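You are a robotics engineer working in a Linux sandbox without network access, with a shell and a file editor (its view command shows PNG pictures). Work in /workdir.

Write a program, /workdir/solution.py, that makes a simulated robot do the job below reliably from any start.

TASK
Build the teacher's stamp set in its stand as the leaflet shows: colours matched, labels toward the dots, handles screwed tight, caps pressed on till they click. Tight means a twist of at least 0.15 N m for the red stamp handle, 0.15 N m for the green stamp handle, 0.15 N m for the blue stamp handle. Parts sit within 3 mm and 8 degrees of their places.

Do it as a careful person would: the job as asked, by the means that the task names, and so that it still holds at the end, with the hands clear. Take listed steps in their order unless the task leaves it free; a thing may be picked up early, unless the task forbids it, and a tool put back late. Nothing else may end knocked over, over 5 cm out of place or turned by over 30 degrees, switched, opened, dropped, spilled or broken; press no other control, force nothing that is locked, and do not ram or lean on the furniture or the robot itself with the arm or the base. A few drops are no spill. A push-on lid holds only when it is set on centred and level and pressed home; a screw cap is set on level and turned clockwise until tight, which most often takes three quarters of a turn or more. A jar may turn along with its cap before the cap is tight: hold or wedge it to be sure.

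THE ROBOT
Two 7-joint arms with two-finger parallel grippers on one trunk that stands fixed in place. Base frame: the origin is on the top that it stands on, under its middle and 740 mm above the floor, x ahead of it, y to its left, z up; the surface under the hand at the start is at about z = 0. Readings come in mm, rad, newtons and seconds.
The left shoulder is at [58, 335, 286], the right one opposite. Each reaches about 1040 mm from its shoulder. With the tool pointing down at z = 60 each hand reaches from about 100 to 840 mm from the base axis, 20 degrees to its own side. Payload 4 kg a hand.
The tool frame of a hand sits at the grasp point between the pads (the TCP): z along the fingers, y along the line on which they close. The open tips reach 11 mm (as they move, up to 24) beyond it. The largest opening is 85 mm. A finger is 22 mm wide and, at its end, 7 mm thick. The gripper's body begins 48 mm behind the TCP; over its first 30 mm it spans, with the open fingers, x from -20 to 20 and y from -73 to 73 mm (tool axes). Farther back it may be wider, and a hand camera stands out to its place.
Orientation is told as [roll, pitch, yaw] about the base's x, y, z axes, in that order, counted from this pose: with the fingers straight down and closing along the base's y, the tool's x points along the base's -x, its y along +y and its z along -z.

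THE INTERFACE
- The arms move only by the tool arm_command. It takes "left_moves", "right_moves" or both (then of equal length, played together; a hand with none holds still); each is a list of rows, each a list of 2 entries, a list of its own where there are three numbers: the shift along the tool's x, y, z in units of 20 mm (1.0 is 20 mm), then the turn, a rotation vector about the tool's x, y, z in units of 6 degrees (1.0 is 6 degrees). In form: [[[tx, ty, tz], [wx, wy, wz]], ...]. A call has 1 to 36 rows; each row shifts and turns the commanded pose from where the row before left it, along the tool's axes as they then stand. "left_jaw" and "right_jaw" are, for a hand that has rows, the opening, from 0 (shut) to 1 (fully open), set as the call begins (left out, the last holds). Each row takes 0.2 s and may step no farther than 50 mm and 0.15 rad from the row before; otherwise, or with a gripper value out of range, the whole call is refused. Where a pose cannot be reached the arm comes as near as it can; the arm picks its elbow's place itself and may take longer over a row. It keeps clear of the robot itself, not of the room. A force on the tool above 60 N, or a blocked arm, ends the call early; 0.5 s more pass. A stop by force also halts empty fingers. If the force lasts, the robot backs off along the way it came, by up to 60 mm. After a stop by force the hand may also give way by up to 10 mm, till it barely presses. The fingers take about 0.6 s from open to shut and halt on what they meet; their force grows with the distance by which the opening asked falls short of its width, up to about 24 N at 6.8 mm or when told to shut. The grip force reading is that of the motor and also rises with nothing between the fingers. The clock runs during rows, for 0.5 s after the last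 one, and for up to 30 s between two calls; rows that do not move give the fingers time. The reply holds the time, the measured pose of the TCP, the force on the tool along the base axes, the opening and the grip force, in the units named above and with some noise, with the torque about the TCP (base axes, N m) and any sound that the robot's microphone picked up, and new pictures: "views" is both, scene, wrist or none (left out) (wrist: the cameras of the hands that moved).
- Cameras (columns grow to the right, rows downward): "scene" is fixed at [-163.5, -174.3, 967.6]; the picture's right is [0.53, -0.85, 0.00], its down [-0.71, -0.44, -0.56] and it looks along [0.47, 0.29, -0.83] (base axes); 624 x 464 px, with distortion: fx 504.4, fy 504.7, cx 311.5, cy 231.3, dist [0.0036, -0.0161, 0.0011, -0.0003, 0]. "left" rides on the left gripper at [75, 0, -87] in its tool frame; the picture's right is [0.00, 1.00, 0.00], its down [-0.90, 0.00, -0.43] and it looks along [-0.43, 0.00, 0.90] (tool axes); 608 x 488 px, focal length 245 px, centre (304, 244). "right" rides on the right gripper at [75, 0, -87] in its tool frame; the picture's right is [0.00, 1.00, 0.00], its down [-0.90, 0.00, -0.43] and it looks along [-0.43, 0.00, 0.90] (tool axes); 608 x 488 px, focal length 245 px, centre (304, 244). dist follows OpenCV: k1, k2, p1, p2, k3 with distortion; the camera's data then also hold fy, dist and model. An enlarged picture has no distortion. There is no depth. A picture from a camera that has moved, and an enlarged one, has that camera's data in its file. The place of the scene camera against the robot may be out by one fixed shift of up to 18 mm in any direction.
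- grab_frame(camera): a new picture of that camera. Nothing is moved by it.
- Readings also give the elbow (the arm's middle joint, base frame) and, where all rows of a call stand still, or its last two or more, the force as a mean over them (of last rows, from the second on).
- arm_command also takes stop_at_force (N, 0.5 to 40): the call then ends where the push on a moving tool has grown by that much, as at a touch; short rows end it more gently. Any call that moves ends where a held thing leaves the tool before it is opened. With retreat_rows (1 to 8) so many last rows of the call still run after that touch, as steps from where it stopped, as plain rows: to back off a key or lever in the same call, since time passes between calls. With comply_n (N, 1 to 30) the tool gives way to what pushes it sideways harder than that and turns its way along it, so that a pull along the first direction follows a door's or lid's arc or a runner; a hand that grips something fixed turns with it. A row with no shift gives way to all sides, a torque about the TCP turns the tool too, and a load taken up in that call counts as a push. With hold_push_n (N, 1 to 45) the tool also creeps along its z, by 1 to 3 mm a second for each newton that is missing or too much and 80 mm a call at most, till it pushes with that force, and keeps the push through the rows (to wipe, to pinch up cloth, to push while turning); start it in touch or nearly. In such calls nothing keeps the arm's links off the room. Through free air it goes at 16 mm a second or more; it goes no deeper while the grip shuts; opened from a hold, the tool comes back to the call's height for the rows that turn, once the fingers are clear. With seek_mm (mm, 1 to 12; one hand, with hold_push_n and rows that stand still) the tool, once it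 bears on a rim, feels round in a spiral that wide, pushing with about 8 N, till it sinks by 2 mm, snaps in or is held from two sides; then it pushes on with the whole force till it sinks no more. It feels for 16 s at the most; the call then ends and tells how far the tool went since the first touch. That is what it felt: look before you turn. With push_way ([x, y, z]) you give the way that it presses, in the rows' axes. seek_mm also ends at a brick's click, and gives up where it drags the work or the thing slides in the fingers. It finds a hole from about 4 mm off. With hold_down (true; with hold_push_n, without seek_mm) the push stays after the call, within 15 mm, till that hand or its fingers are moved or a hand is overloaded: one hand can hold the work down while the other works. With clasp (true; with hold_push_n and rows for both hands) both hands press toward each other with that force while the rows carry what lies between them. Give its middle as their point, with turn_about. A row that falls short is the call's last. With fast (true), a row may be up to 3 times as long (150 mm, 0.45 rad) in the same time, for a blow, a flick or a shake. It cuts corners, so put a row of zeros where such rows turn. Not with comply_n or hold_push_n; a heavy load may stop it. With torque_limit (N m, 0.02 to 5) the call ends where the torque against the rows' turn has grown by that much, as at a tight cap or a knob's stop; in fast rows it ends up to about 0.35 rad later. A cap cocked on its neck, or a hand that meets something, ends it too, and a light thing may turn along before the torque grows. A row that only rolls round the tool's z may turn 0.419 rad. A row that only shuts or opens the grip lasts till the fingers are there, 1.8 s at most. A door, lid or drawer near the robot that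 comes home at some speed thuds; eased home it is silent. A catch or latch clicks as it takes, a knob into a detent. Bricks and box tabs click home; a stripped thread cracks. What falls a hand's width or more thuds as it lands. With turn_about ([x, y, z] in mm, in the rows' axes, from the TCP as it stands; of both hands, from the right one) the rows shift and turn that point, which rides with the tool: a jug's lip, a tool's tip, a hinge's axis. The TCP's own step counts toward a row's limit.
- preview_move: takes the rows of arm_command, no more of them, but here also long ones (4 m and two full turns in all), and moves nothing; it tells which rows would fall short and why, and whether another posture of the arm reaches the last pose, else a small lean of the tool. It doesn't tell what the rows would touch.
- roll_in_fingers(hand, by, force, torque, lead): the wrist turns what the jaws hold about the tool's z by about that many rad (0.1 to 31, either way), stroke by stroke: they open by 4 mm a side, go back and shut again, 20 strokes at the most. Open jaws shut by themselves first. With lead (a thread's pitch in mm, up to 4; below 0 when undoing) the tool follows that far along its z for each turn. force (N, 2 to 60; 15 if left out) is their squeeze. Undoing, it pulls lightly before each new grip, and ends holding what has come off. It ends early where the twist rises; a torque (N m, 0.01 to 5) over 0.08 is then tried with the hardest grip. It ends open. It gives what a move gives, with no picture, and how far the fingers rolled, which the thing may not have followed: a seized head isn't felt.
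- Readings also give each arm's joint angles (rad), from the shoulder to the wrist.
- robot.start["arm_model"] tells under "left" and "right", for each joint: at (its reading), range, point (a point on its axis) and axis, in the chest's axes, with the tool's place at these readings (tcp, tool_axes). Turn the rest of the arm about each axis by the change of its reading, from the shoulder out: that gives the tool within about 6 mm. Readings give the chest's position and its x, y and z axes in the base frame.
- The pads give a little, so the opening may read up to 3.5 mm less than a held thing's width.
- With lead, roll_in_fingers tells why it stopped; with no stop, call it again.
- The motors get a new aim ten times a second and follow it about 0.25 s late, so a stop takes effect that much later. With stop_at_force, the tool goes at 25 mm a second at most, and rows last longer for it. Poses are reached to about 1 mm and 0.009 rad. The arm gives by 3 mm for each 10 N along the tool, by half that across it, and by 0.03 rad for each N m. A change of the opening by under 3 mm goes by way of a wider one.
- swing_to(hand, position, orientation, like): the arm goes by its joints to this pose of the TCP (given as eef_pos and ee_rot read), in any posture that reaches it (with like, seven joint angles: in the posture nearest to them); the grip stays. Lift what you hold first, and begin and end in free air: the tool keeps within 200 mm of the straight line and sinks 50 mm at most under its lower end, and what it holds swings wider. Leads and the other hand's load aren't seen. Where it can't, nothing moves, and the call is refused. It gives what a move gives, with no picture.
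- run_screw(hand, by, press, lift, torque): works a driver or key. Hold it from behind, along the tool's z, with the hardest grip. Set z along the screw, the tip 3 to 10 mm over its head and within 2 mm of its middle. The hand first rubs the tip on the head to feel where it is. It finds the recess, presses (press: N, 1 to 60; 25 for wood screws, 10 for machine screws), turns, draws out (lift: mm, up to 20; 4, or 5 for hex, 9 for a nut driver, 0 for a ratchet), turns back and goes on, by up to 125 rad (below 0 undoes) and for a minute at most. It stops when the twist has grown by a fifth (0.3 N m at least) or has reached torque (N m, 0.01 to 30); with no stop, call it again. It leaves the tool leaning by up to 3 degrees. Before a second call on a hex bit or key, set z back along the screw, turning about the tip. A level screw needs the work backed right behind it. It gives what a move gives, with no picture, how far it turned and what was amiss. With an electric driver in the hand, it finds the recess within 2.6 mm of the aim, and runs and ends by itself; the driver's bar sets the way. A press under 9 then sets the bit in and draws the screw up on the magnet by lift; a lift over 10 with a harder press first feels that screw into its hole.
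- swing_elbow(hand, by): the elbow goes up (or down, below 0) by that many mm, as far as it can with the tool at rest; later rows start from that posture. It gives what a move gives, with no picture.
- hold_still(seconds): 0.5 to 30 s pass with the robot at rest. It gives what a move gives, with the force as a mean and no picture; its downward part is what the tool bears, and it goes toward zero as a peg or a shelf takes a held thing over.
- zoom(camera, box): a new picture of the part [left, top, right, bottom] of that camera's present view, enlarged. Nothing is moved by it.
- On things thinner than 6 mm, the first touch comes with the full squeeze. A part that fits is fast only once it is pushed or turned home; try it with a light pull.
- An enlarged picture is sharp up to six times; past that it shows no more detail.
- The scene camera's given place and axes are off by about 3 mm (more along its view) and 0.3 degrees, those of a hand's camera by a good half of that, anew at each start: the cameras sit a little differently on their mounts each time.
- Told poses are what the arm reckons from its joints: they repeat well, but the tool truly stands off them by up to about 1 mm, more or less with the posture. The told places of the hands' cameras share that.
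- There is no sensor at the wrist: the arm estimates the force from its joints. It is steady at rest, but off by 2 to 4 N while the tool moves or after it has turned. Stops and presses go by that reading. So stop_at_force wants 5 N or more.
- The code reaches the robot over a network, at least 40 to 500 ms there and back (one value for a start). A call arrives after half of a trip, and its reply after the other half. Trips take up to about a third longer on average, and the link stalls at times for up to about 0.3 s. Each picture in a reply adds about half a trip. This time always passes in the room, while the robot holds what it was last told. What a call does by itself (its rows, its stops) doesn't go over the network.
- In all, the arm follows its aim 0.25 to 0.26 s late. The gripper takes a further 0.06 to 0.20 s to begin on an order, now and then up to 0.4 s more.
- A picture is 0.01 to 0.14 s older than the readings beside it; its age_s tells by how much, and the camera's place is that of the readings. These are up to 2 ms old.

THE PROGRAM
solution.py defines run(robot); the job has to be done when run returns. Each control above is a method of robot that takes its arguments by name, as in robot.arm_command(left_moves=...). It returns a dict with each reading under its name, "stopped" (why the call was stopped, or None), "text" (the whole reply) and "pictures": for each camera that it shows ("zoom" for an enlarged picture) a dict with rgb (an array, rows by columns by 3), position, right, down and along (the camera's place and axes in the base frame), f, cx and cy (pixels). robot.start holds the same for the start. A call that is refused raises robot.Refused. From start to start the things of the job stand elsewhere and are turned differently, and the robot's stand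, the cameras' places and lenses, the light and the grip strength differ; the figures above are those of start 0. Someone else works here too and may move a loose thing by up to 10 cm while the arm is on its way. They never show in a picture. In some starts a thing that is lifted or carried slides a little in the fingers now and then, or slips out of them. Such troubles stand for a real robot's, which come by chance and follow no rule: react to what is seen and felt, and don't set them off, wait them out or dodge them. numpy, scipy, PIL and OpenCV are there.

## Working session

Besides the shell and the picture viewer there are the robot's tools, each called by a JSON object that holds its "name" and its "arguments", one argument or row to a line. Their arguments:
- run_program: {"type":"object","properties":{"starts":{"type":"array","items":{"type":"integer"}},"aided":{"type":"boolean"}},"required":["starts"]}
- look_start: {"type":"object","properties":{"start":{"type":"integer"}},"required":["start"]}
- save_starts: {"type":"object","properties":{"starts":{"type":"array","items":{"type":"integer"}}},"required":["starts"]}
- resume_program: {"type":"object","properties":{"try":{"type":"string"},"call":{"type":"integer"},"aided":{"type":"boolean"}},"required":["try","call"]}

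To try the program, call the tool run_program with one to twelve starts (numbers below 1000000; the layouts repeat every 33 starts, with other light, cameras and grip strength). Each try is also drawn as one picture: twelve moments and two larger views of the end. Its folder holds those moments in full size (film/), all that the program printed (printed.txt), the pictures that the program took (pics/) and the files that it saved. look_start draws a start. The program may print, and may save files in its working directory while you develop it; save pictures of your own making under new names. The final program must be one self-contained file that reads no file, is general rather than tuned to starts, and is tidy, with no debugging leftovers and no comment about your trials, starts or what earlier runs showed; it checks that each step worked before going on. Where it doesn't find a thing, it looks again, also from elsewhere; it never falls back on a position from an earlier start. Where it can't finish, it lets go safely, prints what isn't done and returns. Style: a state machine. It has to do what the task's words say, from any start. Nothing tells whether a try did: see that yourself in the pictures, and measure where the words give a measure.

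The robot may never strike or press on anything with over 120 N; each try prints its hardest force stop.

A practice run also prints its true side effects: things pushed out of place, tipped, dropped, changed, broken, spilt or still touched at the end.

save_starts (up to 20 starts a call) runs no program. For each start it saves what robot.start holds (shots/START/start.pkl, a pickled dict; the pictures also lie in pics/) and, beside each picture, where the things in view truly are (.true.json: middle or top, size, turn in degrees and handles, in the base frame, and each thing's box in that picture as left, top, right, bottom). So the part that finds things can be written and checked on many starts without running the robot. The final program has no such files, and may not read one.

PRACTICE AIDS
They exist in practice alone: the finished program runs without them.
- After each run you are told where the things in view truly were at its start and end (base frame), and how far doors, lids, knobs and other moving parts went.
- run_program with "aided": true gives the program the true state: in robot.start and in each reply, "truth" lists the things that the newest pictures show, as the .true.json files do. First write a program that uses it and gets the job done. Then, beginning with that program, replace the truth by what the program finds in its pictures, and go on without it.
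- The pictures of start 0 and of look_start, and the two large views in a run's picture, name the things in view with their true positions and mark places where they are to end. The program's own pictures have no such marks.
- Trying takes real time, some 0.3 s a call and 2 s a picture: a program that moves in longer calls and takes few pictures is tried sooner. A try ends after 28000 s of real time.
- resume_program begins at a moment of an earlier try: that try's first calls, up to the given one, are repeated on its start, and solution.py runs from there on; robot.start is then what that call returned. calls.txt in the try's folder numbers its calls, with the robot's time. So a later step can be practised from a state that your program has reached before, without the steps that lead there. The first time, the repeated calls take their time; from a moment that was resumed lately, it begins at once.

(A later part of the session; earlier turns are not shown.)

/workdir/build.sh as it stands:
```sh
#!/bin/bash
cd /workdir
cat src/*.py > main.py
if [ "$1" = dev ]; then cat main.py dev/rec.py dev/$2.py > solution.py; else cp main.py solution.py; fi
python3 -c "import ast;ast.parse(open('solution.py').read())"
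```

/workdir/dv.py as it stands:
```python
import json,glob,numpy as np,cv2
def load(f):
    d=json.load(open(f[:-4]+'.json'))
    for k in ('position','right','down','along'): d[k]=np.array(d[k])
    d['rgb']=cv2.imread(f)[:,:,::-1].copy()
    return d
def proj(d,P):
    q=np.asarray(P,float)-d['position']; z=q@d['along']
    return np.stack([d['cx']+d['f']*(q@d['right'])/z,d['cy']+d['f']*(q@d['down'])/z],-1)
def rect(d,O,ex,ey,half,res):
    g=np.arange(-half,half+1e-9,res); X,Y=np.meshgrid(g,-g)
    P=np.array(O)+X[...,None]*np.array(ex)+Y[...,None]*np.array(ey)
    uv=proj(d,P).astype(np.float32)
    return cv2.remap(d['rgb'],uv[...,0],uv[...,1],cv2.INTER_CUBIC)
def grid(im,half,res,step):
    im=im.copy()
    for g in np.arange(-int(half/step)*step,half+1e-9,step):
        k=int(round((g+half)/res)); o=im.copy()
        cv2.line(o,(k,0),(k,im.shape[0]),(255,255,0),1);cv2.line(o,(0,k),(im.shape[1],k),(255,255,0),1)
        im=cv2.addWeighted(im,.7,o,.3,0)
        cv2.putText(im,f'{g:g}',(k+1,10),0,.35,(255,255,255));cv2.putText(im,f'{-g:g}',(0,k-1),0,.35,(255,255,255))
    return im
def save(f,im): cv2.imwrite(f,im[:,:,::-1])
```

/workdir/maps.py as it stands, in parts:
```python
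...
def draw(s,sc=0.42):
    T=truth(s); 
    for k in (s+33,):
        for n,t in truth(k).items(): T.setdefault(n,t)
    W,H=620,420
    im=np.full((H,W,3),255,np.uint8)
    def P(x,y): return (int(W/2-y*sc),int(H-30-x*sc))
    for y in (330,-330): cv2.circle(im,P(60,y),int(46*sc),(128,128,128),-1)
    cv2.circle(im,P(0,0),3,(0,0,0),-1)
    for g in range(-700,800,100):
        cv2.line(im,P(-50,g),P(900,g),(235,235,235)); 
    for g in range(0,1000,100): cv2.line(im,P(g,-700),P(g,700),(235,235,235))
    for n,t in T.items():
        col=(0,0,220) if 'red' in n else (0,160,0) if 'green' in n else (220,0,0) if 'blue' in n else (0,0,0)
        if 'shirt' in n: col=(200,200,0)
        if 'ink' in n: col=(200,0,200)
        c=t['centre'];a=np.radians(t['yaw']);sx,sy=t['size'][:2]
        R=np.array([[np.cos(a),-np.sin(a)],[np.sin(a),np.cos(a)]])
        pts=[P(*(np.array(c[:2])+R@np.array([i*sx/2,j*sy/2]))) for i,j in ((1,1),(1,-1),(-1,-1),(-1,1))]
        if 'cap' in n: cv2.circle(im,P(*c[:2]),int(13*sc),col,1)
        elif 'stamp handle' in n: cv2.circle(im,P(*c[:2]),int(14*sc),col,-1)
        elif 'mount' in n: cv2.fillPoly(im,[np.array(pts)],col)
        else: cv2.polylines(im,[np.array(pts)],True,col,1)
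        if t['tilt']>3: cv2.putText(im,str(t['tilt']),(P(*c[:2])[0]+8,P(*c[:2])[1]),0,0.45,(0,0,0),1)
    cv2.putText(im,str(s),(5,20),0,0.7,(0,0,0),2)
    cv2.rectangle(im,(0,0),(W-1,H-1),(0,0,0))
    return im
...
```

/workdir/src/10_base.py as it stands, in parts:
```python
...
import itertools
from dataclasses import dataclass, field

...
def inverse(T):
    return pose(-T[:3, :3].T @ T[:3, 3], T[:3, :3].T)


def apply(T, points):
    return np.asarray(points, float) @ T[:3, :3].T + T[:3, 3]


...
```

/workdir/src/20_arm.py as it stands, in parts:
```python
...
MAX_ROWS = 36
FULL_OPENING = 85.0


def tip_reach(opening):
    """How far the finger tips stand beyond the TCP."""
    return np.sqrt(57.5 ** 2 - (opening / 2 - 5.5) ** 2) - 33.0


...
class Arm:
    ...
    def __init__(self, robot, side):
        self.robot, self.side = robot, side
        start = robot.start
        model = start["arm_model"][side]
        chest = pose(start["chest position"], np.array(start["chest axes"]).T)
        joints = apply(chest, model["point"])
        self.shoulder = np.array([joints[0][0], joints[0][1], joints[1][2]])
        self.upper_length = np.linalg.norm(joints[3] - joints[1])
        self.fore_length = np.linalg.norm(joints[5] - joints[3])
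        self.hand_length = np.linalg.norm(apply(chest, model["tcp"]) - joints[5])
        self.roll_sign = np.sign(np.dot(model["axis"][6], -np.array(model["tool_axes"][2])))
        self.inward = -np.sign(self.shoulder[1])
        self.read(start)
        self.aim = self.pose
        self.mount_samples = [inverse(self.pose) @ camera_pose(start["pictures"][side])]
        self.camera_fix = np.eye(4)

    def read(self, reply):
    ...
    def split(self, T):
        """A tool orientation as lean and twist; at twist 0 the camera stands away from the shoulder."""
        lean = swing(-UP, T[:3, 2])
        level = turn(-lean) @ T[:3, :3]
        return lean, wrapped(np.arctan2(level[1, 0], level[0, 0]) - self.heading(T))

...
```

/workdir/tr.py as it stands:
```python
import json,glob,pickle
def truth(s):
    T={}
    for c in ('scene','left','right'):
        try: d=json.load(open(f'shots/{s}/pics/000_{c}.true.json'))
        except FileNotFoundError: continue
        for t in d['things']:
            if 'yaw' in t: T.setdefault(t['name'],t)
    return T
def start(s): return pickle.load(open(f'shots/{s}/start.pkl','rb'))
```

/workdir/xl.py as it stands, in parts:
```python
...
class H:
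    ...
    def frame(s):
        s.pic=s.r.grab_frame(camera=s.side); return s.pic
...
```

View /workdir/v/a.png

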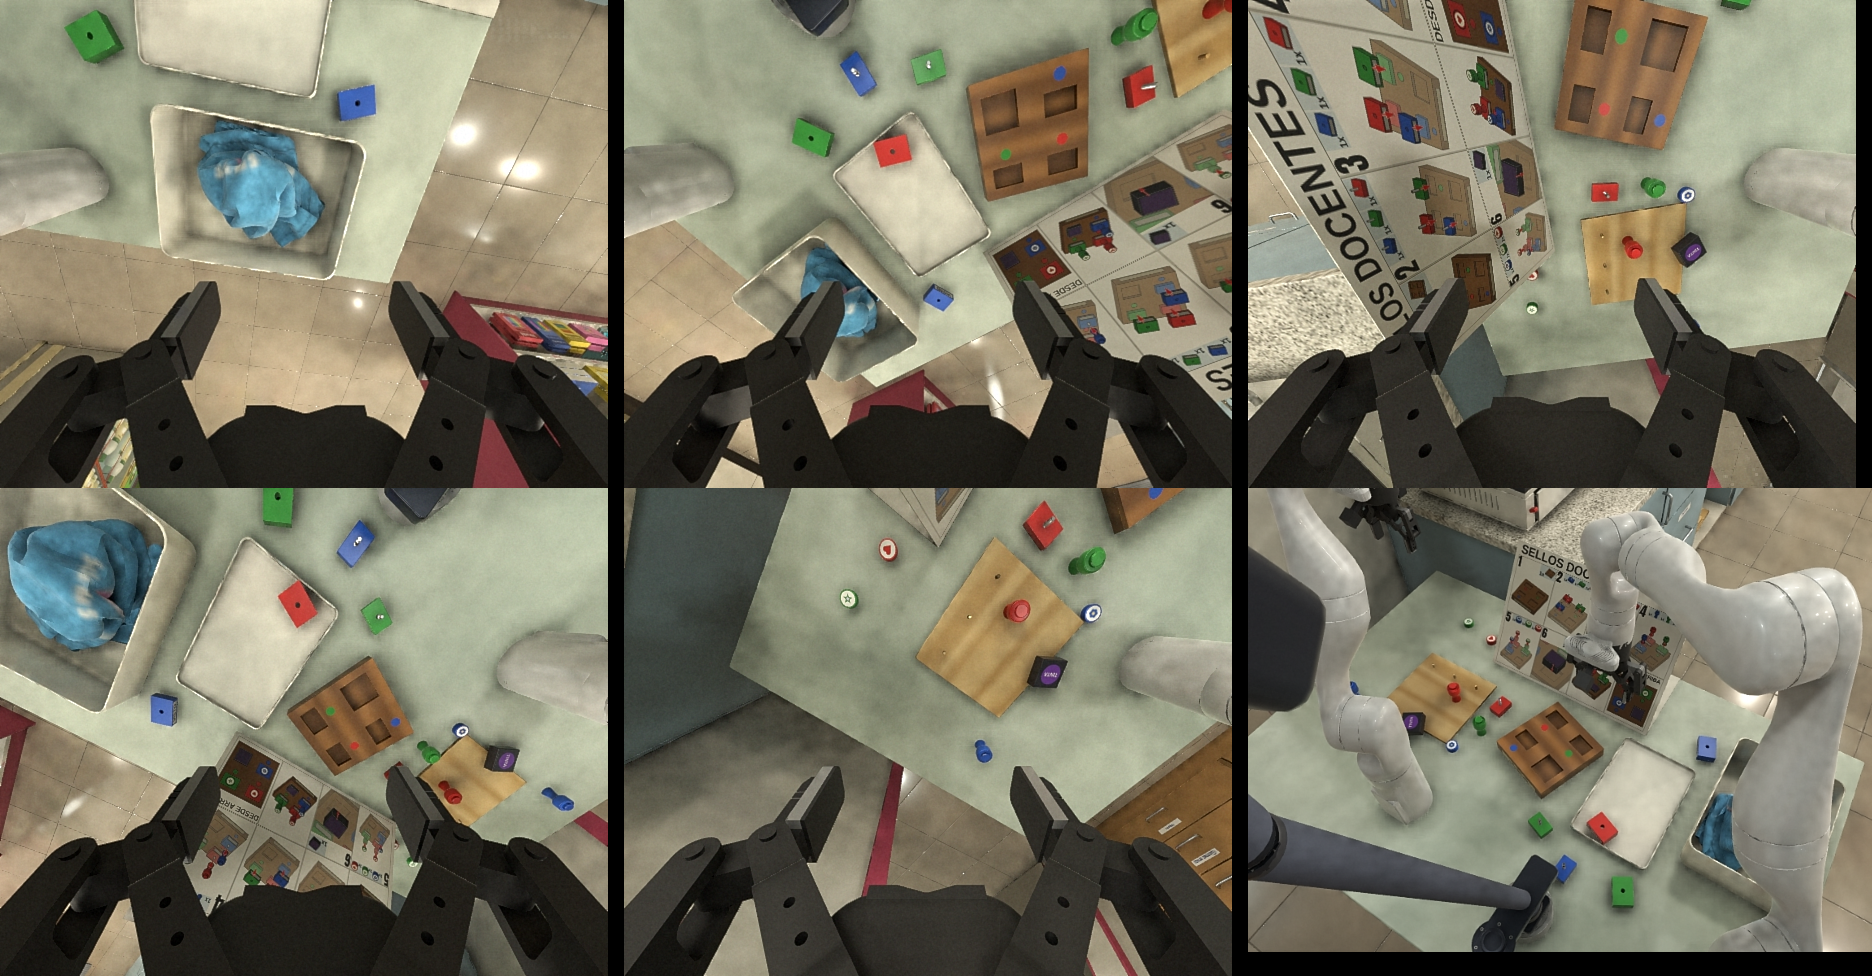

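```bash
cd /workdir
cat runs/009_start0/pics/011_right.json; echo; cat runs/009_start0/calls.txt | head -14 | cut -c1-200; python3 - <<'EOF'
import pickle,numpy as np
from tr import *
c=pickle.load(open('runs/009_start0/calls.pkl','rb'))
for n,kw,r in c:
    if r['pictures']:
        print(r['pictures']); print(r['truth'][:3]); print({k:v for k,v in r.items() if k not in('pictures','truth','text','arm_model')}); 
        if n!='start':break
for s in range(33):
    st=start(s); T=truth(s); ys=[t['centre'][1] for n,t in T.items() if 'stamp d' in n or 'stamp m' in n or 'stamp h' in n or 'cap' in n]
    print(s,np.round(st['left_eef_pos']),np.round(st['right_eef_pos']),min(ys),max(ys),np.round(st['left_joint angles'][:3],1),np.round(st['right_joint angles'][:3],1))
EOF
```

```text
{"position": [419.4, -190.4, 429.0], "right": [0.9841, 0.1779, 0.0053], "down": [0.1583, -0.8887, 0.4303], "along": [0.0813, -0.4226, -0.9027], "f": 244.8, "cx": 304.0, "cy": 244.0, "age_s": 0.084}
1 1.5 s arm_command
2 2.7 s arm_command
3 3.0 s preview_move
4 6.2 s arm_command
5 6.5 s preview_move
6 14.5 s arm_command
7 15.7 s arm_command
8 16.1 s preview_move
9 17.4 s arm_command
10 19.2 s arm_command
11 20.9 s arm_command
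12 21.4 s preview_move
13 24.2 s arm_command
14 25.9 s arm_command
{'scene': {'position': array([-163.5, -174.3,  967.6]), 'right': array([ 0.5276, -0.8495,  0.    ]), 'down': array([-0.7059, -0.4385, -0.5562]), 'along': array([ 0.4725,  0.2935, -0.831 ]), 'f': 504.4, 'cx': 311.5, 'cy': 231.3, 'fy': 504.7, 'dist': array([ 0.0036, -0.0161,  0.0011, -0.0003,  0.    ]), 'model': 'radial', 'age_s': 0.086}, 'right': {'position': array([295.1,  61.9, 315.5]), 'right': array([-0.0011,  1.    ,  0.0014]), 'down': array([9.019e-01, 3.000e-04, 4.322e-01]), 'along': array([ 0.4322,  0.0017, -0.9018]), 'f': 244.8, 'cx': 304.0, 'cy': 244.0, 'age_s': 0.113}, 'left': {'position': array([356.3, 604.9, 381.1]), 'right': array([2.e-03, 1.e+00, 8.e-04]), 'down': array([ 0.9025, -0.0021,  0.4308]), 'along': array([ 4.308e-01, -1.000e-04, -9.025e-01]), 'f': 244.8, 'cx': 304.0, 'cy': 244.0, 'age_s': 0.1}}
[{'name': 'stamp stand', 'centre': [311.0, 146.0, 15.0], 'size': [160.0, 170.0, 30.0], 'yaw': -110.0, 'tilt': 0, 'foot_top_z': [0.0, 30.0]}, {'name': 'red stamp die', 'centre': [348.0, 305.0, 21.0], 'size': [44.0, 30.0, 41.0], 'yaw': -8.0, 'tilt': 0, 'foot_top_z': [0.0, 41.0]}, {'name': 'red stamp mount', 'centre': [211.0, -40.0, 14.0], 'size': [52.0, 38.0, 19.0], 'yaw': -112.0, 'tilt': 0, 'foot_top_z': [4.0, 23.0]}]
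{'stopped': None, 'clock': 0.0, 'left_eef_pos': [431.4, 605.0, 292.6], 'left_ee_rot': [0.0, 0.001, -0.002], 'left_contact_force': [0.0, 0.0, 0.0], 'left_moment': [0.0, 0.0, 0.0], 'left_opening': 85.1, 'left_grasp_force': 0.0, 'left_joint angles': [-0.426, 0.386, 0.318, 1.436, -0.12, 1.34, -2.391], 'left_elbow': [202.9, 401.1, 675.1], 'right_eef_pos': [370.8, 62.4, 227.8], 'right_ee_rot': [0.002, 0.0, 0.002], 'right_contact_force': [0.0, 0.0, 0.0], 'right_moment': [0.0, 0.0, 0.0], 'right_opening': 85.1, 'right_grasp_force': 0.1, 'right_joint angles': [0.887, 0.517, -0.017, 1.428, 0.009, 1.196, 2.238], 'right_elbow': [195.1, -172.0, 651.8], 'chest position': [0.0, 0.2, 285.8], 'chest axes': [[1.0, 0.0004, 0.0], [-0.0004, 1.0, 0.0], [0.0, 0.0, 1.0]]}
{'right': {'position': array([ 419.4, -190.4,  429. ]), 'right': array([0.9841, 0.1779, 0.0053]), 'down': array([ 0.1583, -0.8887,  0.4303]), 'along': array([ 0.0813, -0.4226, -0.9027]), 'f': 244.8, 'cx': 304.0, 'cy': 244.0, 'age_s': 0.084}}
[{'name': 'stamp stand', 'centre': [311.0, 146.0, 15.0], 'size': [160.0, 170.0, 30.0], 'yaw': -110.0, 'tilt': 0, 'foot_top_z': [0.0, 30.0]}, {'name': 'red stamp die', 'centre': [348.0, 305.0, 21.0], 'size': [44.0, 30.0, 41.0], 'yaw': -8.0, 'tilt': 0, 'foot_top_z': [0.0, 41.0]}, {'name': 'red stamp mount', 'centre': [211.0, -40.0, 14.0], 'size': [52.0, 38.0, 19.0], 'yaw': -112.0, 'tilt': 0, 'foot_top_z': [4.0, 23.0]}]
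{'stopped': None, 'clock': 17.4, 'left_eef_pos': [434.6, 263.5, 340.7], 'left_ee_rot': [0.001, 0.0, 1.396], 'left_contact_force': [0.6, -2.2, -0.2], 'left_mean force': [0.69, -2.44, -0.08], 'left_moment': [0.15, -0.27, 0.08], 'left_opening': 85.1, 'left_grasp_force': 0.0, 'left_joint angles': [-0.311, 0.216, -0.606, 1.546, 0.126, 1.419, 1.442], 'left_elbow': [141.2, 362.8, 698.0], 'right_eef_pos': [434.2, -263.8, 340.9], 'right_ee_rot': [0.004, 0.0, -1.391], 'right_contact_force': [0.8, 1.6, 0.3], 'right_mean force': [0.91, 1.57, 0.24], 'right_moment': [-0.1, 0.29, -0.2], 'right_opening': 85.1, 'right_grasp_force': 0.1, 'right_joint angles': [0.456, 0.162, 0.34, 1.578, -0.054, 1.408, 1.641], 'right_elbow': [124.8, -303.9, 701.1], "right joints allow a turn about the tool's z of": [5.76, -1.396], 'chest position': [0.0, 0.2, 285.8], 'chest axes': [[1.0, 0.0, 0.0], [0.0, 1.0, 0.0], [0.0, 0.0, 1.0]], 'real': 2.8479232788085938}
0 [431. 605. 293.] [371.  62. 228.] -143.0 616.0 [-0.4  0.4  0.3] [ 0.9  0.5 -0. ]
1 [407. 360. 300.] [375.  20. 340.] -222.0 467.0 [-2.3 -0.8 -1.3] [0.8 0.4 0. ]
2 [442. 317. 312.] [ 441. -133.  317.] -95.0 240.0 [-0.9  0.6 -1.5] [ 0.   0.4 -0.7]
3 [450. 603. 247.] [376.   3. 290.] -152.0 622.0 [-0.4  0.5  0.3] [ 0.8  0.4 -0. ]
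4 [402. 481. 303.] [376.  19. 266.] -117.0 620.0 [0.2 0.2 0.7] [0.8 0.4 0. ]
5 [517. 356. 286.] [ 448. -105.  321.] -149.0 229.0 [0.5 0.5 0.9] [ 0.2  0.4 -0.4]
6 [452. 602. 302.] [376.  20. 336.] -136.0 584.0 [-0.3  0.4  0.5] [0.9 0.4 0.1]
7 [520. 547. 256.] [451.  90. 310.] -64.0 678.0 [-0.   0.6  0.7] [ 0.8  0.7 -0. ]
8 [422. 182. 267.] [ 499. -335.  244.] -183.0 120.0 [-0.3  0.4 -0.9] [0.8 0.6 1.3]
9 [419. 191. 289.] [ 432. -160.  276.] -182.0 166.0 [-0.1  0.3 -0.6] [-0.1  0.3 -0.7]
10 [421. 185. 352.] [ 428. -167.  281.] -157.0 259.0 [-0.1  0.2 -0.6] [-0.2  0.4 -0.8]
11 [397. 233. 312.] [368. -78. 322.] -211.0 319.0 [-0.7  0.5 -1.6] [ 0.5  0.2 -0.2]
12 [434. 499. 340.] [377.  -9. 303.] -242.0 521.0 [0.2 0.3 0.8] [ 0.7  0.4 -0.1]
13 [472. 413. 278.] [457. -49. 251.] -157.0 331.0 [0.5 0.4 1. ] [ 0.4  0.5 -0.4]
14 [432. 616. 261.] [376.  11. 285.] -187.0 573.0 [-0.5  0.4  0.2] [ 0.8  0.4 -0. ]
15 [492. 400. 346.] [375. -30. 338.] -251.0 360.0 [0.2 0.3 0.6] [ 0.7  0.3 -0.1]
16 [441. 317. 347.] [ 499. -336.  244.] -134.0 260.0 [-0.7  0.3 -1. ] [-0.6  0.5 -0.8]
17 [393. 554. 320.] [376.  18. 272.] -242.0 493.0 [-0.2  0.2  0.5] [ 0.8  0.4 -0. ]
18 [552. 270. 247.] [536. -92. 267.] -204.0 258.0 [-0.5  0.8 -1.1] [ 0.2  0.6 -0.5]
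19 [423. 182. 309.] [ 428. -169.  308.] -149.0 230.0 [-0.1  0.3 -0.7] [-0.2  0.3 -0.8]
20 [372. -60. 328.] [ 457. -539.  331.] -428.0 178.0 [0.9 0.5 0.1] [0.  0.4 0.7]
21 [428. 168. 341.] [ 490. -235.  312.] -177.0 234.0 [-0.1  0.3 -0.7] [-0.5  0.6 -1.2]
22 [539.  70. 288.] [ 513. -462.  325.] -472.0 254.0 [ 0.3  0.6 -0.4] [0.3 0.5 1. ]
23 [447. 309. 350.] [451. -89. 299.] -126.0 264.0 [-0.8  0.4 -1.3] [ 0.2  0.4 -0.5]
24 [501. 210. 297.] [ 437. -143.  328.] -201.0 149.0 [-0.4  0.6 -1.2] [-0.   0.3 -0.7]
25 [465. 591. 281.] [376.  18. 256.] -109.0 561.0 [-0.2  0.5  0.6] [ 0.8  0.4 -0. ]
26 [406. 216. 346.] [ 499. -335.  244.] -245.0 281.0 [-0.6  0.4 -1.4] [-0.4  0.4 -0.6]
27 [517. 435. 257.] [376. -14. 295.] -207.0 487.0 [0.3 0.5 0.8] [ 0.7  0.3 -0.1]
28 [435. 149. 347.] [ 459. -290.  308.] -172.0 266.0 [-0.1  0.3 -0.7] [-0.8  0.6 -1.5]
29 [432. 454. 274.] [372.  52. 294.] -197.0 576.0 [0.5 0.4 1.1] [0.9 0.5 0. ]
30 [447. 608. 300.] [373.  45. 266.] -91.0 667.0 [-0.3  0.4  0.4] [ 0.9  0.5 -0. ]
31 [346. 535. 357.] [375.  32. 344.] -71.0 672.0 [-0.3  0.1  0.3] [ 0.8  0.4 -0. ]
32 [402. 224. 305.] [ 499. -335.  244.] -202.0 231.0 [-0.4  0.2 -0.8] [0.8 0.6 1.3]
```

```bash
cd /workdir && cat > /tmp/col.py <<'EOF'
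import sys; sys.path.insert(0,'/workdir')
import numpy as np,cv2,json
from tr import *; from dv import *
import matplotlib; matplotlib.use('Agg'); import matplotlib.pyplot as plt
pts={}
tiles=[]
for s in range(40):
    T=truth(s)
    for c in ('left','right'):
        d=load(f'shots/{s}/pics/000_{c}.png'); im=d['rgb']
        tiles.append(cv2.resize(im[:300],(228,112),interpolation=cv2.INTER_AREA))
M=np.vstack([np.hstack(tiles[k:k+8]) for k in range(0,80,8)]); save('v/a.png',M)
EOF
python3 /tmp/col.py 2>&1 | tail -3; python3 -c "import matplotlib" 
```

```text
    import matplotlib; matplotlib.use('Agg'); import matplotlib.pyplot as plt
    ^^^^^^^^^^^^^^^^^
ModuleNotFoundError: No module named 'matplotlib'Traceback (most recent call last):
  File "<string>", line 1, in <module>
    import matplotlib
ModuleNotFoundError: No module named 'matplotlib'
```

```bash
cd /workdir && sed -i '/matplotlib/d' /tmp/col.py && python3 /tmp/col.py
```

```text
(no output)
```

View /workdir/v/a.png

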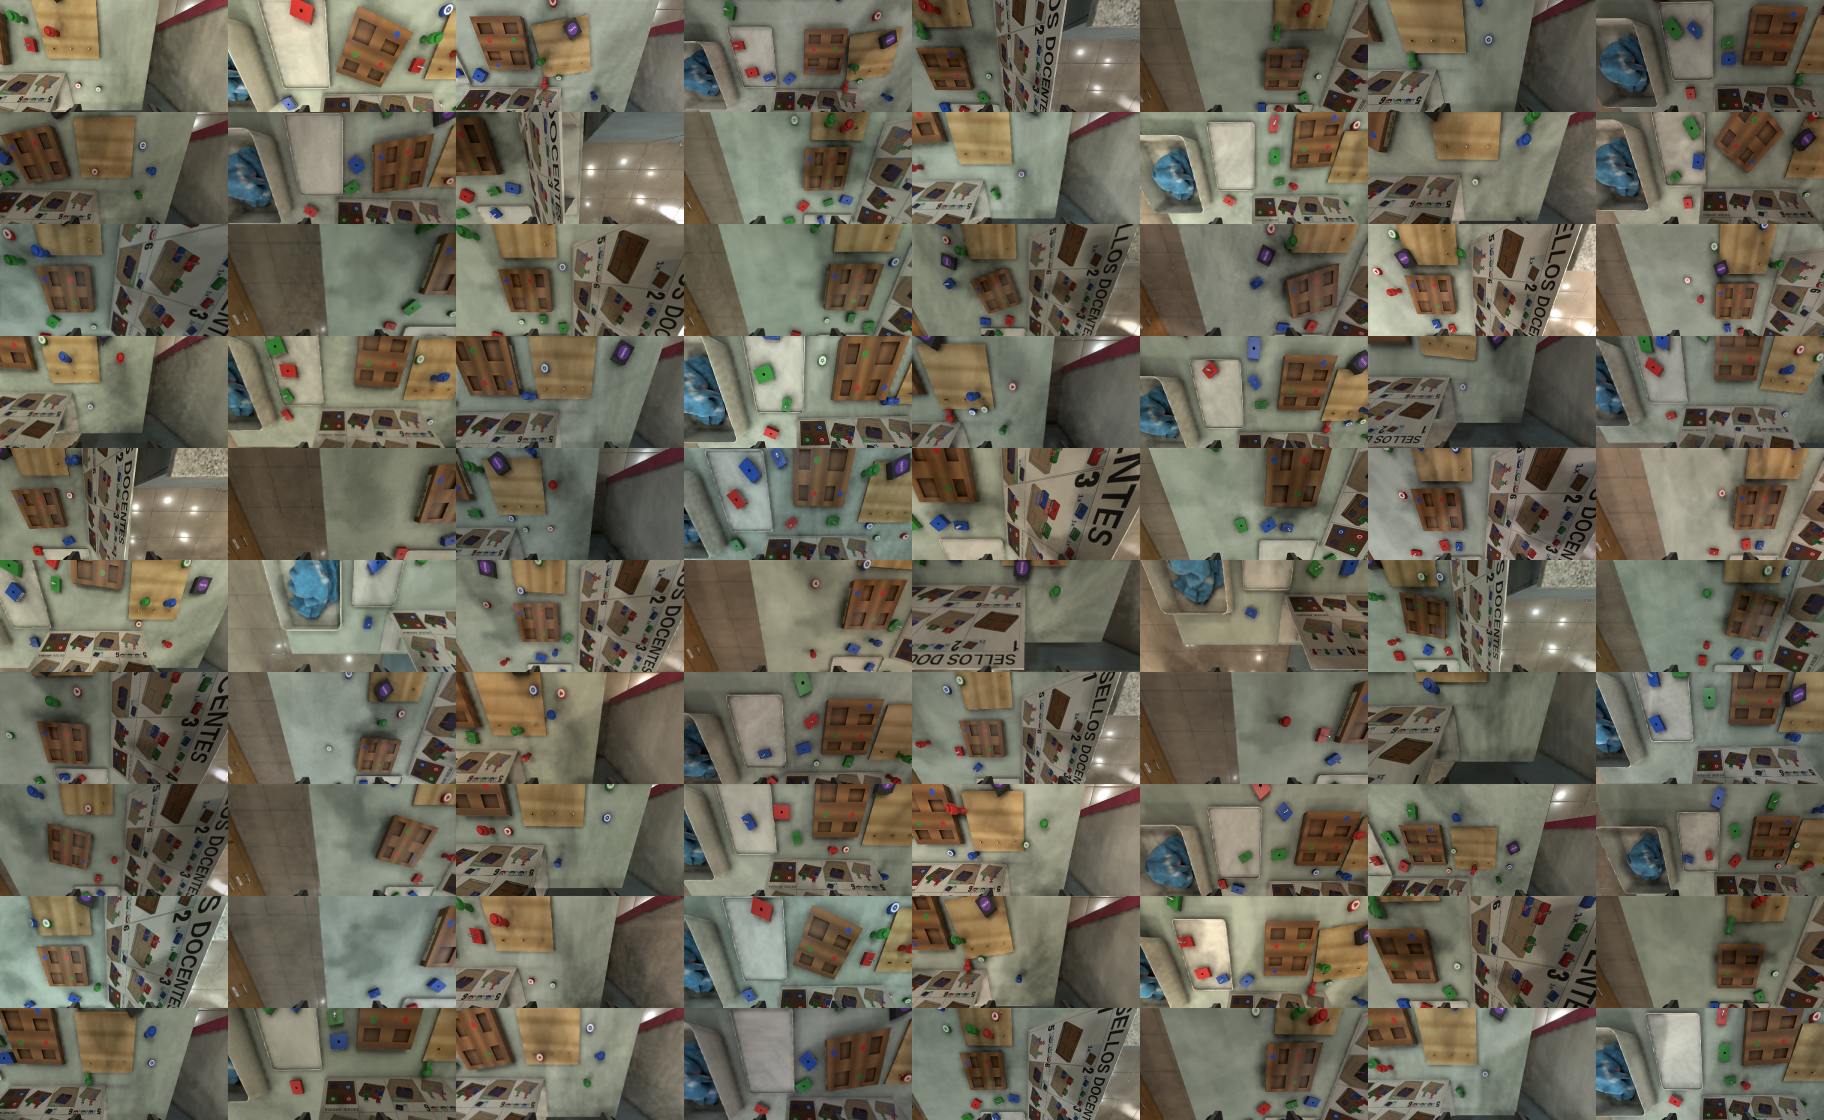

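```bash
cd /workdir && cat > /tmp/col.py <<'EOF'
import sys; sys.path.insert(0,'/workdir')
import numpy as np,cv2,json
from tr import *; from dv import *
def table(im):
    s=cv2.resize(im[:280].astype(np.float32),None,fx=.25,fy=.25,interpolation=cv2.INTER_AREA).reshape(-1,3)+2
    s=s[s.mean(1)>.5*np.median(s.mean(1))]
    g=np.log(s[:,1])-.6*np.log(s[:,0])-.4*np.log(s[:,2])
    lo,hi=np.percentile(g,[78,92]); return np.median(s[(g>=lo)&(g<=hi)],0)
P={}
for s in range(40):
    T=truth(s)
    for c in ('left','right'):
        d=load(f'shots/{s}/pics/000_{c}.png'); im=d['rgb']; t=table(im)
        n=(im+2.)/t
        if s<12: print(s,c,t.round())
        for nm,o in T.items():
            if o.get('tilt',0)>3: continue
            y=np.radians(o['yaw']); R=np.array([[np.cos(y),-np.sin(y),0],[np.sin(y),np.cos(y),0],[0,0,1]]); c0=np.array([*o['centre'][:2],o['foot_top_z'][0]])
            if nm.endswith('stamp die'): q=[(a,b,17) for a in(-14,14) for b in (-8,8)]; k=nm.split()[0]
            elif nm.endswith('mount'): q=[(a,b,19) for a in(-16,16) for b in (-10,10)]; k=nm.split()[0]
            elif nm.endswith('stamp handle'): q=[(0,0,40),(0,0,44)]; k=nm.split()[0]
            elif nm=='stamp stand': q=[(0,b,30) for b in range(-70,71,20)]+[(72,10,30),(-72,10,30)]; k='wood'
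            elif nm=='handle board': q=[(a,b,8) for a in (-70,0,70) for b in (-70,0,30)]; k='board'
            elif nm=='die tray': q=[(a,b,4) for a in (-70,0,70) for b in (-40,0,40)]; k='tray'
            elif nm=='small ink pad':
                for k,q in(('purple',[(0,11,22),(0,-11,22)]),('dark',[(a,b,22) for a in (-18,18) for b in (-18,18)])):
                    for u,v in proj(d,c0+np.array(q)@R.T):
                        if 5<u<600 and 5<v<275: P.setdefault(k,[]).append(n[int(round(v)),int(round(u))])
                continue
            else: continue
            for u,v in proj(d,c0+np.array(q)@R.T):
                if 5<u<600 and 5<v<275: P.setdefault(k,[]).append(n[int(round(v)),int(round(u))])
C=dict(red=(255,0,0),green=(0,200,0),blue=(0,80,255),wood=(150,90,20),board=(230,200,60),tray=(200,200,200),purple=(220,0,255),dark=(0,255,255))
im=np.zeros((500,1500,3),np.uint8)
for k,v in P.items():
    v=np.array(v,np.float32); h=cv2.cvtColor(v[None],cv2.COLOR_RGB2HSV)[0]
    H=(h[:,0]+30)%360-30
    print(k,len(v),'H',np.percentile(H,[3,10,50,90,97]).round(),'S',np.percentile(h[:,1],[3,10,50,90,97]).round(2),'V',np.percentile(h[:,2],[3,10,50,90,97]).round(2))
    for a,b in zip(H,h[:,1]): cv2.circle(im,(int((a+30)*4),int(500-b*500)),2,C[k],-1)
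for a in range(-30,330,30): cv2.putText(im,str(a),((a+30)*4,495),0,.4,(255,255,255))
save('v/a.png',im)
EOF
python3 /tmp/col.py
```

```text
0 left [153. 158. 133.]
0 right [153. 158. 132.]
1 left [141. 147. 131.]
1 right [117. 121. 108.]
2 left [105. 110.  97.]
2 right [116. 121. 105.]
3 left [112. 118. 103.]
3 right [74. 77. 69.]
4 left [105. 107.  90.]
4 right [101. 104.  90.]
5 left [117. 120. 108.]
5 right [139. 152. 135.]
6 left [141. 152. 136.]
6 right [128. 136. 117.]
7 left [129. 130. 112.]
7 right [101. 102.  88.]
8 left [110. 123. 112.]
8 right [113. 124. 108.]
9 left [143. 150. 128.]
9 right [129. 142. 123.]
10 left [123. 128. 110.]
10 right [126. 129. 116.]
11 left [175. 177. 157.]
11 right [136. 140. 125.]
red 246 H [-5. -3. -1.  1.  1.] S [0.5  0.6  0.71 0.76 0.78] V [0.87 1.06 1.27 1.59 1.83]
green 270 H [120. 121. 124. 127. 128.] S [0.29 0.4  0.52 0.56 0.6 ] V [0.53 0.7  0.88 1.06 1.12]
wood 588 H [13. 17. 21. 24. 25.] S [0.34 0.38 0.49 0.56 0.59] V [0.54 0.66 0.85 1.02 1.09]
blue 268 H [224. 225. 227. 230. 232.] S [0.48 0.54 0.7  0.75 0.79] V [0.78 0.94 1.21 1.41 1.56]
tray 162 H [-28. -26. 305. 326. 329.] S [0.05 0.05 0.06 0.33 0.72] V [0.91 1.11 1.44 1.67 1.87]
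purple 36 H [268. 268. 270. 272. 272.] S [0.56 0.56 0.6  0.63 0.64] V [0.77 0.83 1.03 1.17 1.25]
dark 77 H [229. 243. 258. 276. 282.] S [0.1  0.12 0.15 0.18 0.2 ] V [0.25 0.3  0.38 0.48 0.51]
board 212 H [ 24.  26.  28.  30. 126.] S [0.28 0.35 0.39 0.44 0.55] V [0.48 0.79 1.05 1.25 1.36]
```

View /workdir/v/a.png

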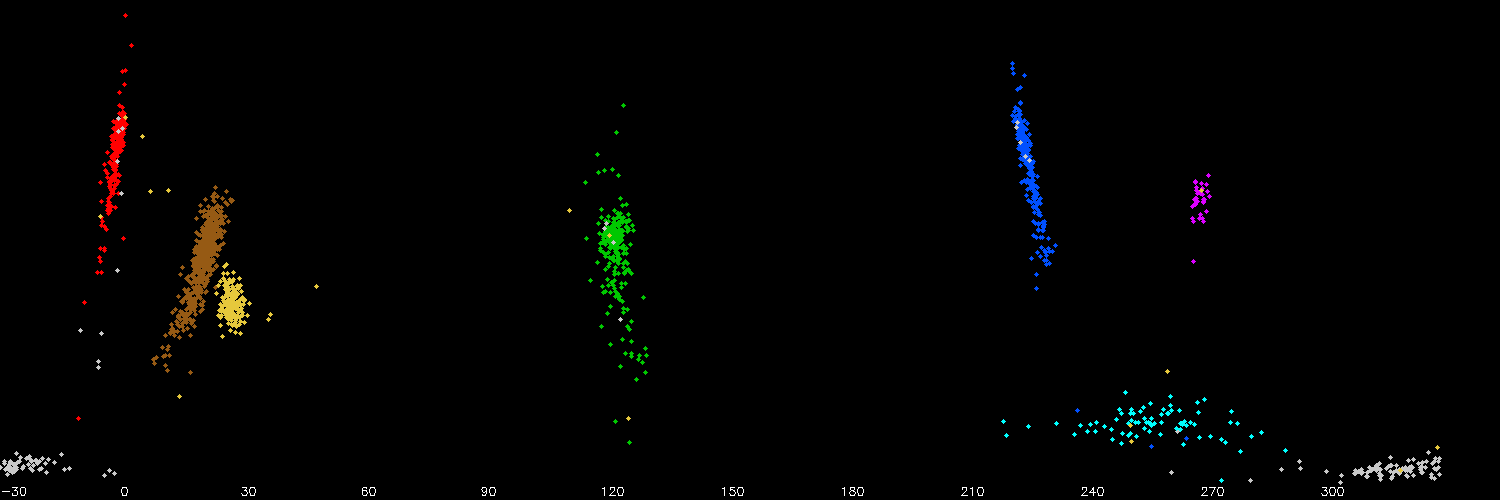

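```bash
cd /workdir && cat > src/15_hand.py <<'EOF'


# ------------------------------------------------------------------------------------------ the shape of a hand

FULL_OPENING = 85.0


def tip_reach(opening):
    """How far the finger tips stand beyond the TCP."""
    return np.sqrt(57.5 ** 2 - (opening / 2 - 5.5) ** 2) - 33.0


def corners(low, high):
    return np.array(list(itertools.product(*zip(low, high))), float)


def finger_boxes(opening):
    """Pads, their supports and knuckles, and the palm, as opposite corners in the tool frame."""
    inner, tip = opening / 2, tip_reach(opening)
    left = [((-11, inner, tip - 38), (11, inner + 7.5, tip)),
            ((-8, inner, tip - 44), (8, inner + 14, tip - 6)),
            ((-19, min(inner, 10.0), -95), (19, inner + 32, tip - 38))]
    right = [((low[0], -high[1], low[2]), (high[0], -low[1], high[2])) for low, high in left]
    return left + right + [((-20, -42, -95), (20, 42, -46))]


WRIST_BOXES = [((-15, -70, -97), (15, 70, -76)), ((-38, -38, -150), (38, 38, -95)),
               ((30, -14, -120), (100, 14, -81)), ((-56, -16, -123), (-30, 16, -87)),
               ((30, -48, -172), (73, 48, -133)), ((-46, -46, -355), (46, 46, -140))]
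EOF
python3 - <<'EOF'
import re
s=open('/workdir/src/20_arm.py').read()
s=s.replace('''FULL_OPENING = 85.0


def tip_reach(opening):
    """How far the finger tips stand beyond the TCP."""
    return np.sqrt(57.5 ** 2 - (opening / 2 - 5.5) ** 2) - 33.0
''','')
s=s.replace('''        self.mount_samples = [inverse(self.pose) @ camera_pose(start["pictures"][side])]
        self.camera_fix = np.eye(4)
''','''        self.camera = Camera(start["pictures"][side], self.pose)
''')
open('/workdir/src/20_arm.py','w').write(s)
EOF
cat > src/30_view.py <<'EOF'


# ---------------------------------------------------------------------------------------------------- pictures

TABLE_TINT = np.array([0.95, 1.0, 0.87])
HUES = {"red": (-14, 11, 0.3), "green": (100, 155, 0.28), "blue": (208, 246, 0.3), "purple": (254, 300, 0.33),
        "wood": (13, 31, 0.3)}


def camera_pose(picture):
    axes = np.stack([picture["right"], picture["down"], picture["along"]], axis=1)
    return pose(picture["position"], Rotation.from_matrix(axes).as_matrix())


def table_colour(rgb):
    """The colour of the table top: the greenest broad surface in the part of a picture above the fingers."""
    small = cv2.resize(rgb[:int(0.57 * len(rgb))].astype(np.float32), None, fx=0.25, fy=0.25,
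                       interpolation=cv2.INTER_AREA).reshape(-1, 3) + 2.0
    small = small[small.mean(axis=1) > 0.5 * np.median(small.mean(axis=1))]
    greenness = np.log(small) @ [-0.6, 1.0, -0.4]
    low, high = np.percentile(greenness, [80, 92])
    return np.median(small[(greenness >= low) & (greenness <= high)], axis=0)


class Camera:
    """What is known about a hand's camera: its place on the tool, the error of that place, its white balance."""

    def __init__(self, picture, tool):
        self.mount = inverse(tool) @ camera_pose(picture)
        self.fix = np.eye(4)
        self.tables = [table_colour(picture["rgb"])]

    def balance(self):
        return TABLE_TINT / np.median(self.tables, axis=0)


class View:
    """One picture of a hand's camera, whole or enlarged."""

    def __init__(self, picture, camera, opening):
        self.camera, self.opening = camera, opening
        self.rgb, self.told = picture["rgb"], camera_pose(picture)
        self.f, self.centre = picture["f"], np.array([picture["cx"], picture["cy"]]) - 0.5
        self.size = np.array(self.rgb.shape[1::-1])

    @property
    def pose(self):
        return self.told @ self.camera.fix

    @property
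    def tool(self):
        return self.told @ inverse(self.camera.mount)

    def pixels(self, local):
        return self.centre + self.f * local[..., :2] / np.maximum(local[..., 2:], 1.0)

    def project(self, points):
        return self.pixels(apply(inverse(self.pose), points))

    def rays(self, pixels):
        flat = (np.asarray(pixels, float) - self.centre) / self.f
        return np.concatenate([flat, np.ones_like(flat[..., :1])], axis=-1) @ self.pose[:3, :3].T

    def on_level(self, pixels, height):
        """Where the pixels' rays meet a level plane."""
        rays, eye = self.rays(pixels), self.pose[:3, 3]
        return eye + rays * ((height - eye[2]) / np.minimum(rays[..., 2], -0.05))[..., None]

    def level_homography(self, height):
        """Takes (x, y, 1) on a level plane to pixels."""
        T = inverse(self.pose)
        lens = np.array([[self.f, 0, self.centre[0]], [0, self.f, self.centre[1]], [0, 0, 1]])
        return lens @ np.column_stack([T[:3, 0], T[:3, 1], height * T[:3, 2] + T[:3, 3]])

    def lookup(self, image, pixels, outside):
        column, row = np.moveaxis(np.round(pixels).astype(int), -1, 0)
        inside = (column >= 0) & (column < self.size[0]) & (row >= 0) & (row < self.size[1])
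        return np.where(inside, image[row * inside, column * inside], outside)

    def drawn(self, solids, grow=0):
        """A mask of convex solids, each given by points in the base frame."""
        mask = np.zeros(self.rgb.shape[:2], np.uint8)
        for points in solids:
            outline = cv2.convexHull(np.clip(self.project(points), -9000, 9000).astype(np.int32))
            cv2.fillConvexPoly(mask, outline, 1)
            if grow:
                cv2.polylines(mask, [outline], True, 1, 2 * int(grow) + 1)
        return mask > 0

    @cached_property
    def fingers(self):
        boxes = [corners(np.subtract(low, 1.5), np.add(high, 1.5)) for low, high in finger_boxes(self.opening)]
        return self.drawn([apply(self.tool, box) for box in boxes], 2)

    def colours(self):
        """The picture with the table as a known tint at brightness 1."""
        return (cv2.GaussianBlur(self.rgb.astype(np.float32), (0, 0), 0.7) + 2.0) * self.camera.balance().astype(np.float32)

    @cached_property
    def masks(self):
        hue, strength, value = np.moveaxis(cv2.cvtColor(self.colours(), cv2.COLOR_RGB2HSV), -1, 0)
        hue = (hue + 30) % 360 - 30
        lit = value * strength > 0.07
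        masks = {name: (hue > low) & (hue < high) & (strength > least) & lit for name, (low, high, least) in HUES.items()}
        smooth = np.log(cv2.GaussianBlur(self.colours(), (0, 0), 1.5) / TABLE_TINT.astype(np.float32))
        masks["table"] = ((np.abs(smooth[..., 0] - smooth[..., 1]) < 0.035) & (np.abs(smooth[..., 2] - smooth[..., 1]) < 0.055)
                          & (value > 0.3))
        return masks
EOF
sed -i 's/^from dataclasses import dataclass, field/from dataclasses import dataclass, field\nfrom functools import cached_property/' src/10_base.py
cat > ol.py <<'EOF'
"""offline loader"""
import pickle,glob,os,json,numpy as np,cv2,subprocess
from dv import load,save
import main as M
def run_views(d):
    calls=pickle.load(open(d+'/calls.pkl','rb'))
    st=calls[0][2]; cams={}
    def tool(r,s): return M.pose(r[s+'_eef_pos'],M.Rotation.from_euler('xyz',r[s+'_ee_rot']).as_matrix()@M.TOOL_DOWN)
    for s in ('left','right'): cams[s]=M.Camera(load(f'{d}/pics/000_{s}.png'),tool(st,s))
    files=sorted(f for f in glob.glob(d+'/pics/*.png') if not os.path.basename(f).startswith('000'))
    out=[]; k=0; op={s:st[s+'_opening'] for s in cams}; truth={}
    for t in st.get('truth',[]):
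        if 'yaw' in t: truth[t['name']]=t
    for i,(n,kw,r) in enumerate(calls[1:],1):
        for s in cams: op[s]=r.get(s+'_opening',op[s])
        for t in r.get('truth',[]) or []:
            if 'yaw' in t: truth[t['name']]=t
        for name in r['pictures']:
            f=files[k]; k+=1
            s=kw['camera'] if name=='zoom' else name
            p=load(f); v=M.View(p,cams[s],op[s]); v.side=s; v.zoomed=name=='zoom'; v.file=f; v.call=i; v.truth=dict(truth); out.append(v)
    return out,cams,truth,calls
EOF
./build.sh; cat > /tmp/t1.py <<'EOF'
import sys; sys.path.insert(0,'/workdir')
from ol import *
rows=[]
for s,idx in ((0,(3,6)),(5,(3,6)),(20,(6,9))):
    V,cams,T,_=run_views(f'runs/009_start{s}')
    for v in V: v.camera.tables.append(M.table_colour(v.rgb))
    for c in cams.values(): print(np.round(np.array(c.tables)/np.array(c.tables)[:,1:2],3)[::3].tolist(), np.round(np.array(c.tables)[::3,1]))
    for i in idx:
        v=V[i]; im=(v.rgb*.5).astype(np.uint8)
        for k,c in dict(table=(90,110,90),wood=(150,90,20),red=(255,0,0),green=(0,255,0),blue=(0,90,255),purple=(255,0,255)).items(): im[v.masks[k]]=c
        e=v.fingers^cv2.erode(v.fingers.astype(np.uint8),np.ones((3,3))).astype(bool); im[e]=(255,255,0)
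        rows.append(im)
save('v/a.png',np.vstack([np.hstack(rows[::2]),np.hstack(rows[1::2])]))
EOF
python3 /tmp/t1.py
```

```text
[[0.9679999947547913, 1.0, 0.8410000205039978], [0.9549999833106995, 1.0, 0.8600000143051147], [0.9570000171661377, 1.0, 0.8450000286102295], [0.9649999737739563, 1.0, 0.8289999961853027]] [157. 170. 141. 141.]
[[0.9710000157356262, 1.0, 0.8360000252723694], [0.9610000252723694, 1.0, 0.8370000123977661], [0.9649999737739563, 1.0, 0.8349999785423279]] [157. 157. 178.]
[[0.9729999899864197, 1.0, 0.8769999742507935], [0.9710000157356262, 1.0, 0.8519999980926514], [0.9620000123977661, 1.0, 0.8550000190734863]] [123. 112. 117.]
[[0.9139999747276306, 1.0, 0.8849999904632568], [0.9120000004768372, 1.0, 0.8840000033378601], [0.9269999861717224, 1.0, 0.878000020980835]] [152. 145. 137.]
[[0.9670000076293945, 1.0, 0.8320000171661377], [0.9660000205039978, 1.0, 0.8299999833106995], [0.972000002861023, 1.0, 0.8349999785423279]] [143. 144. 148.]
[[0.9110000133514404, 1.0, 0.8980000019073486], [0.9279999732971191, 1.0, 0.8740000128746033], [0.921999990940094, 1.0, 0.8610000014305115], [0.9210000038146973, 1.0, 0.871999979019165]] [142. 159. 144. 144.]
```

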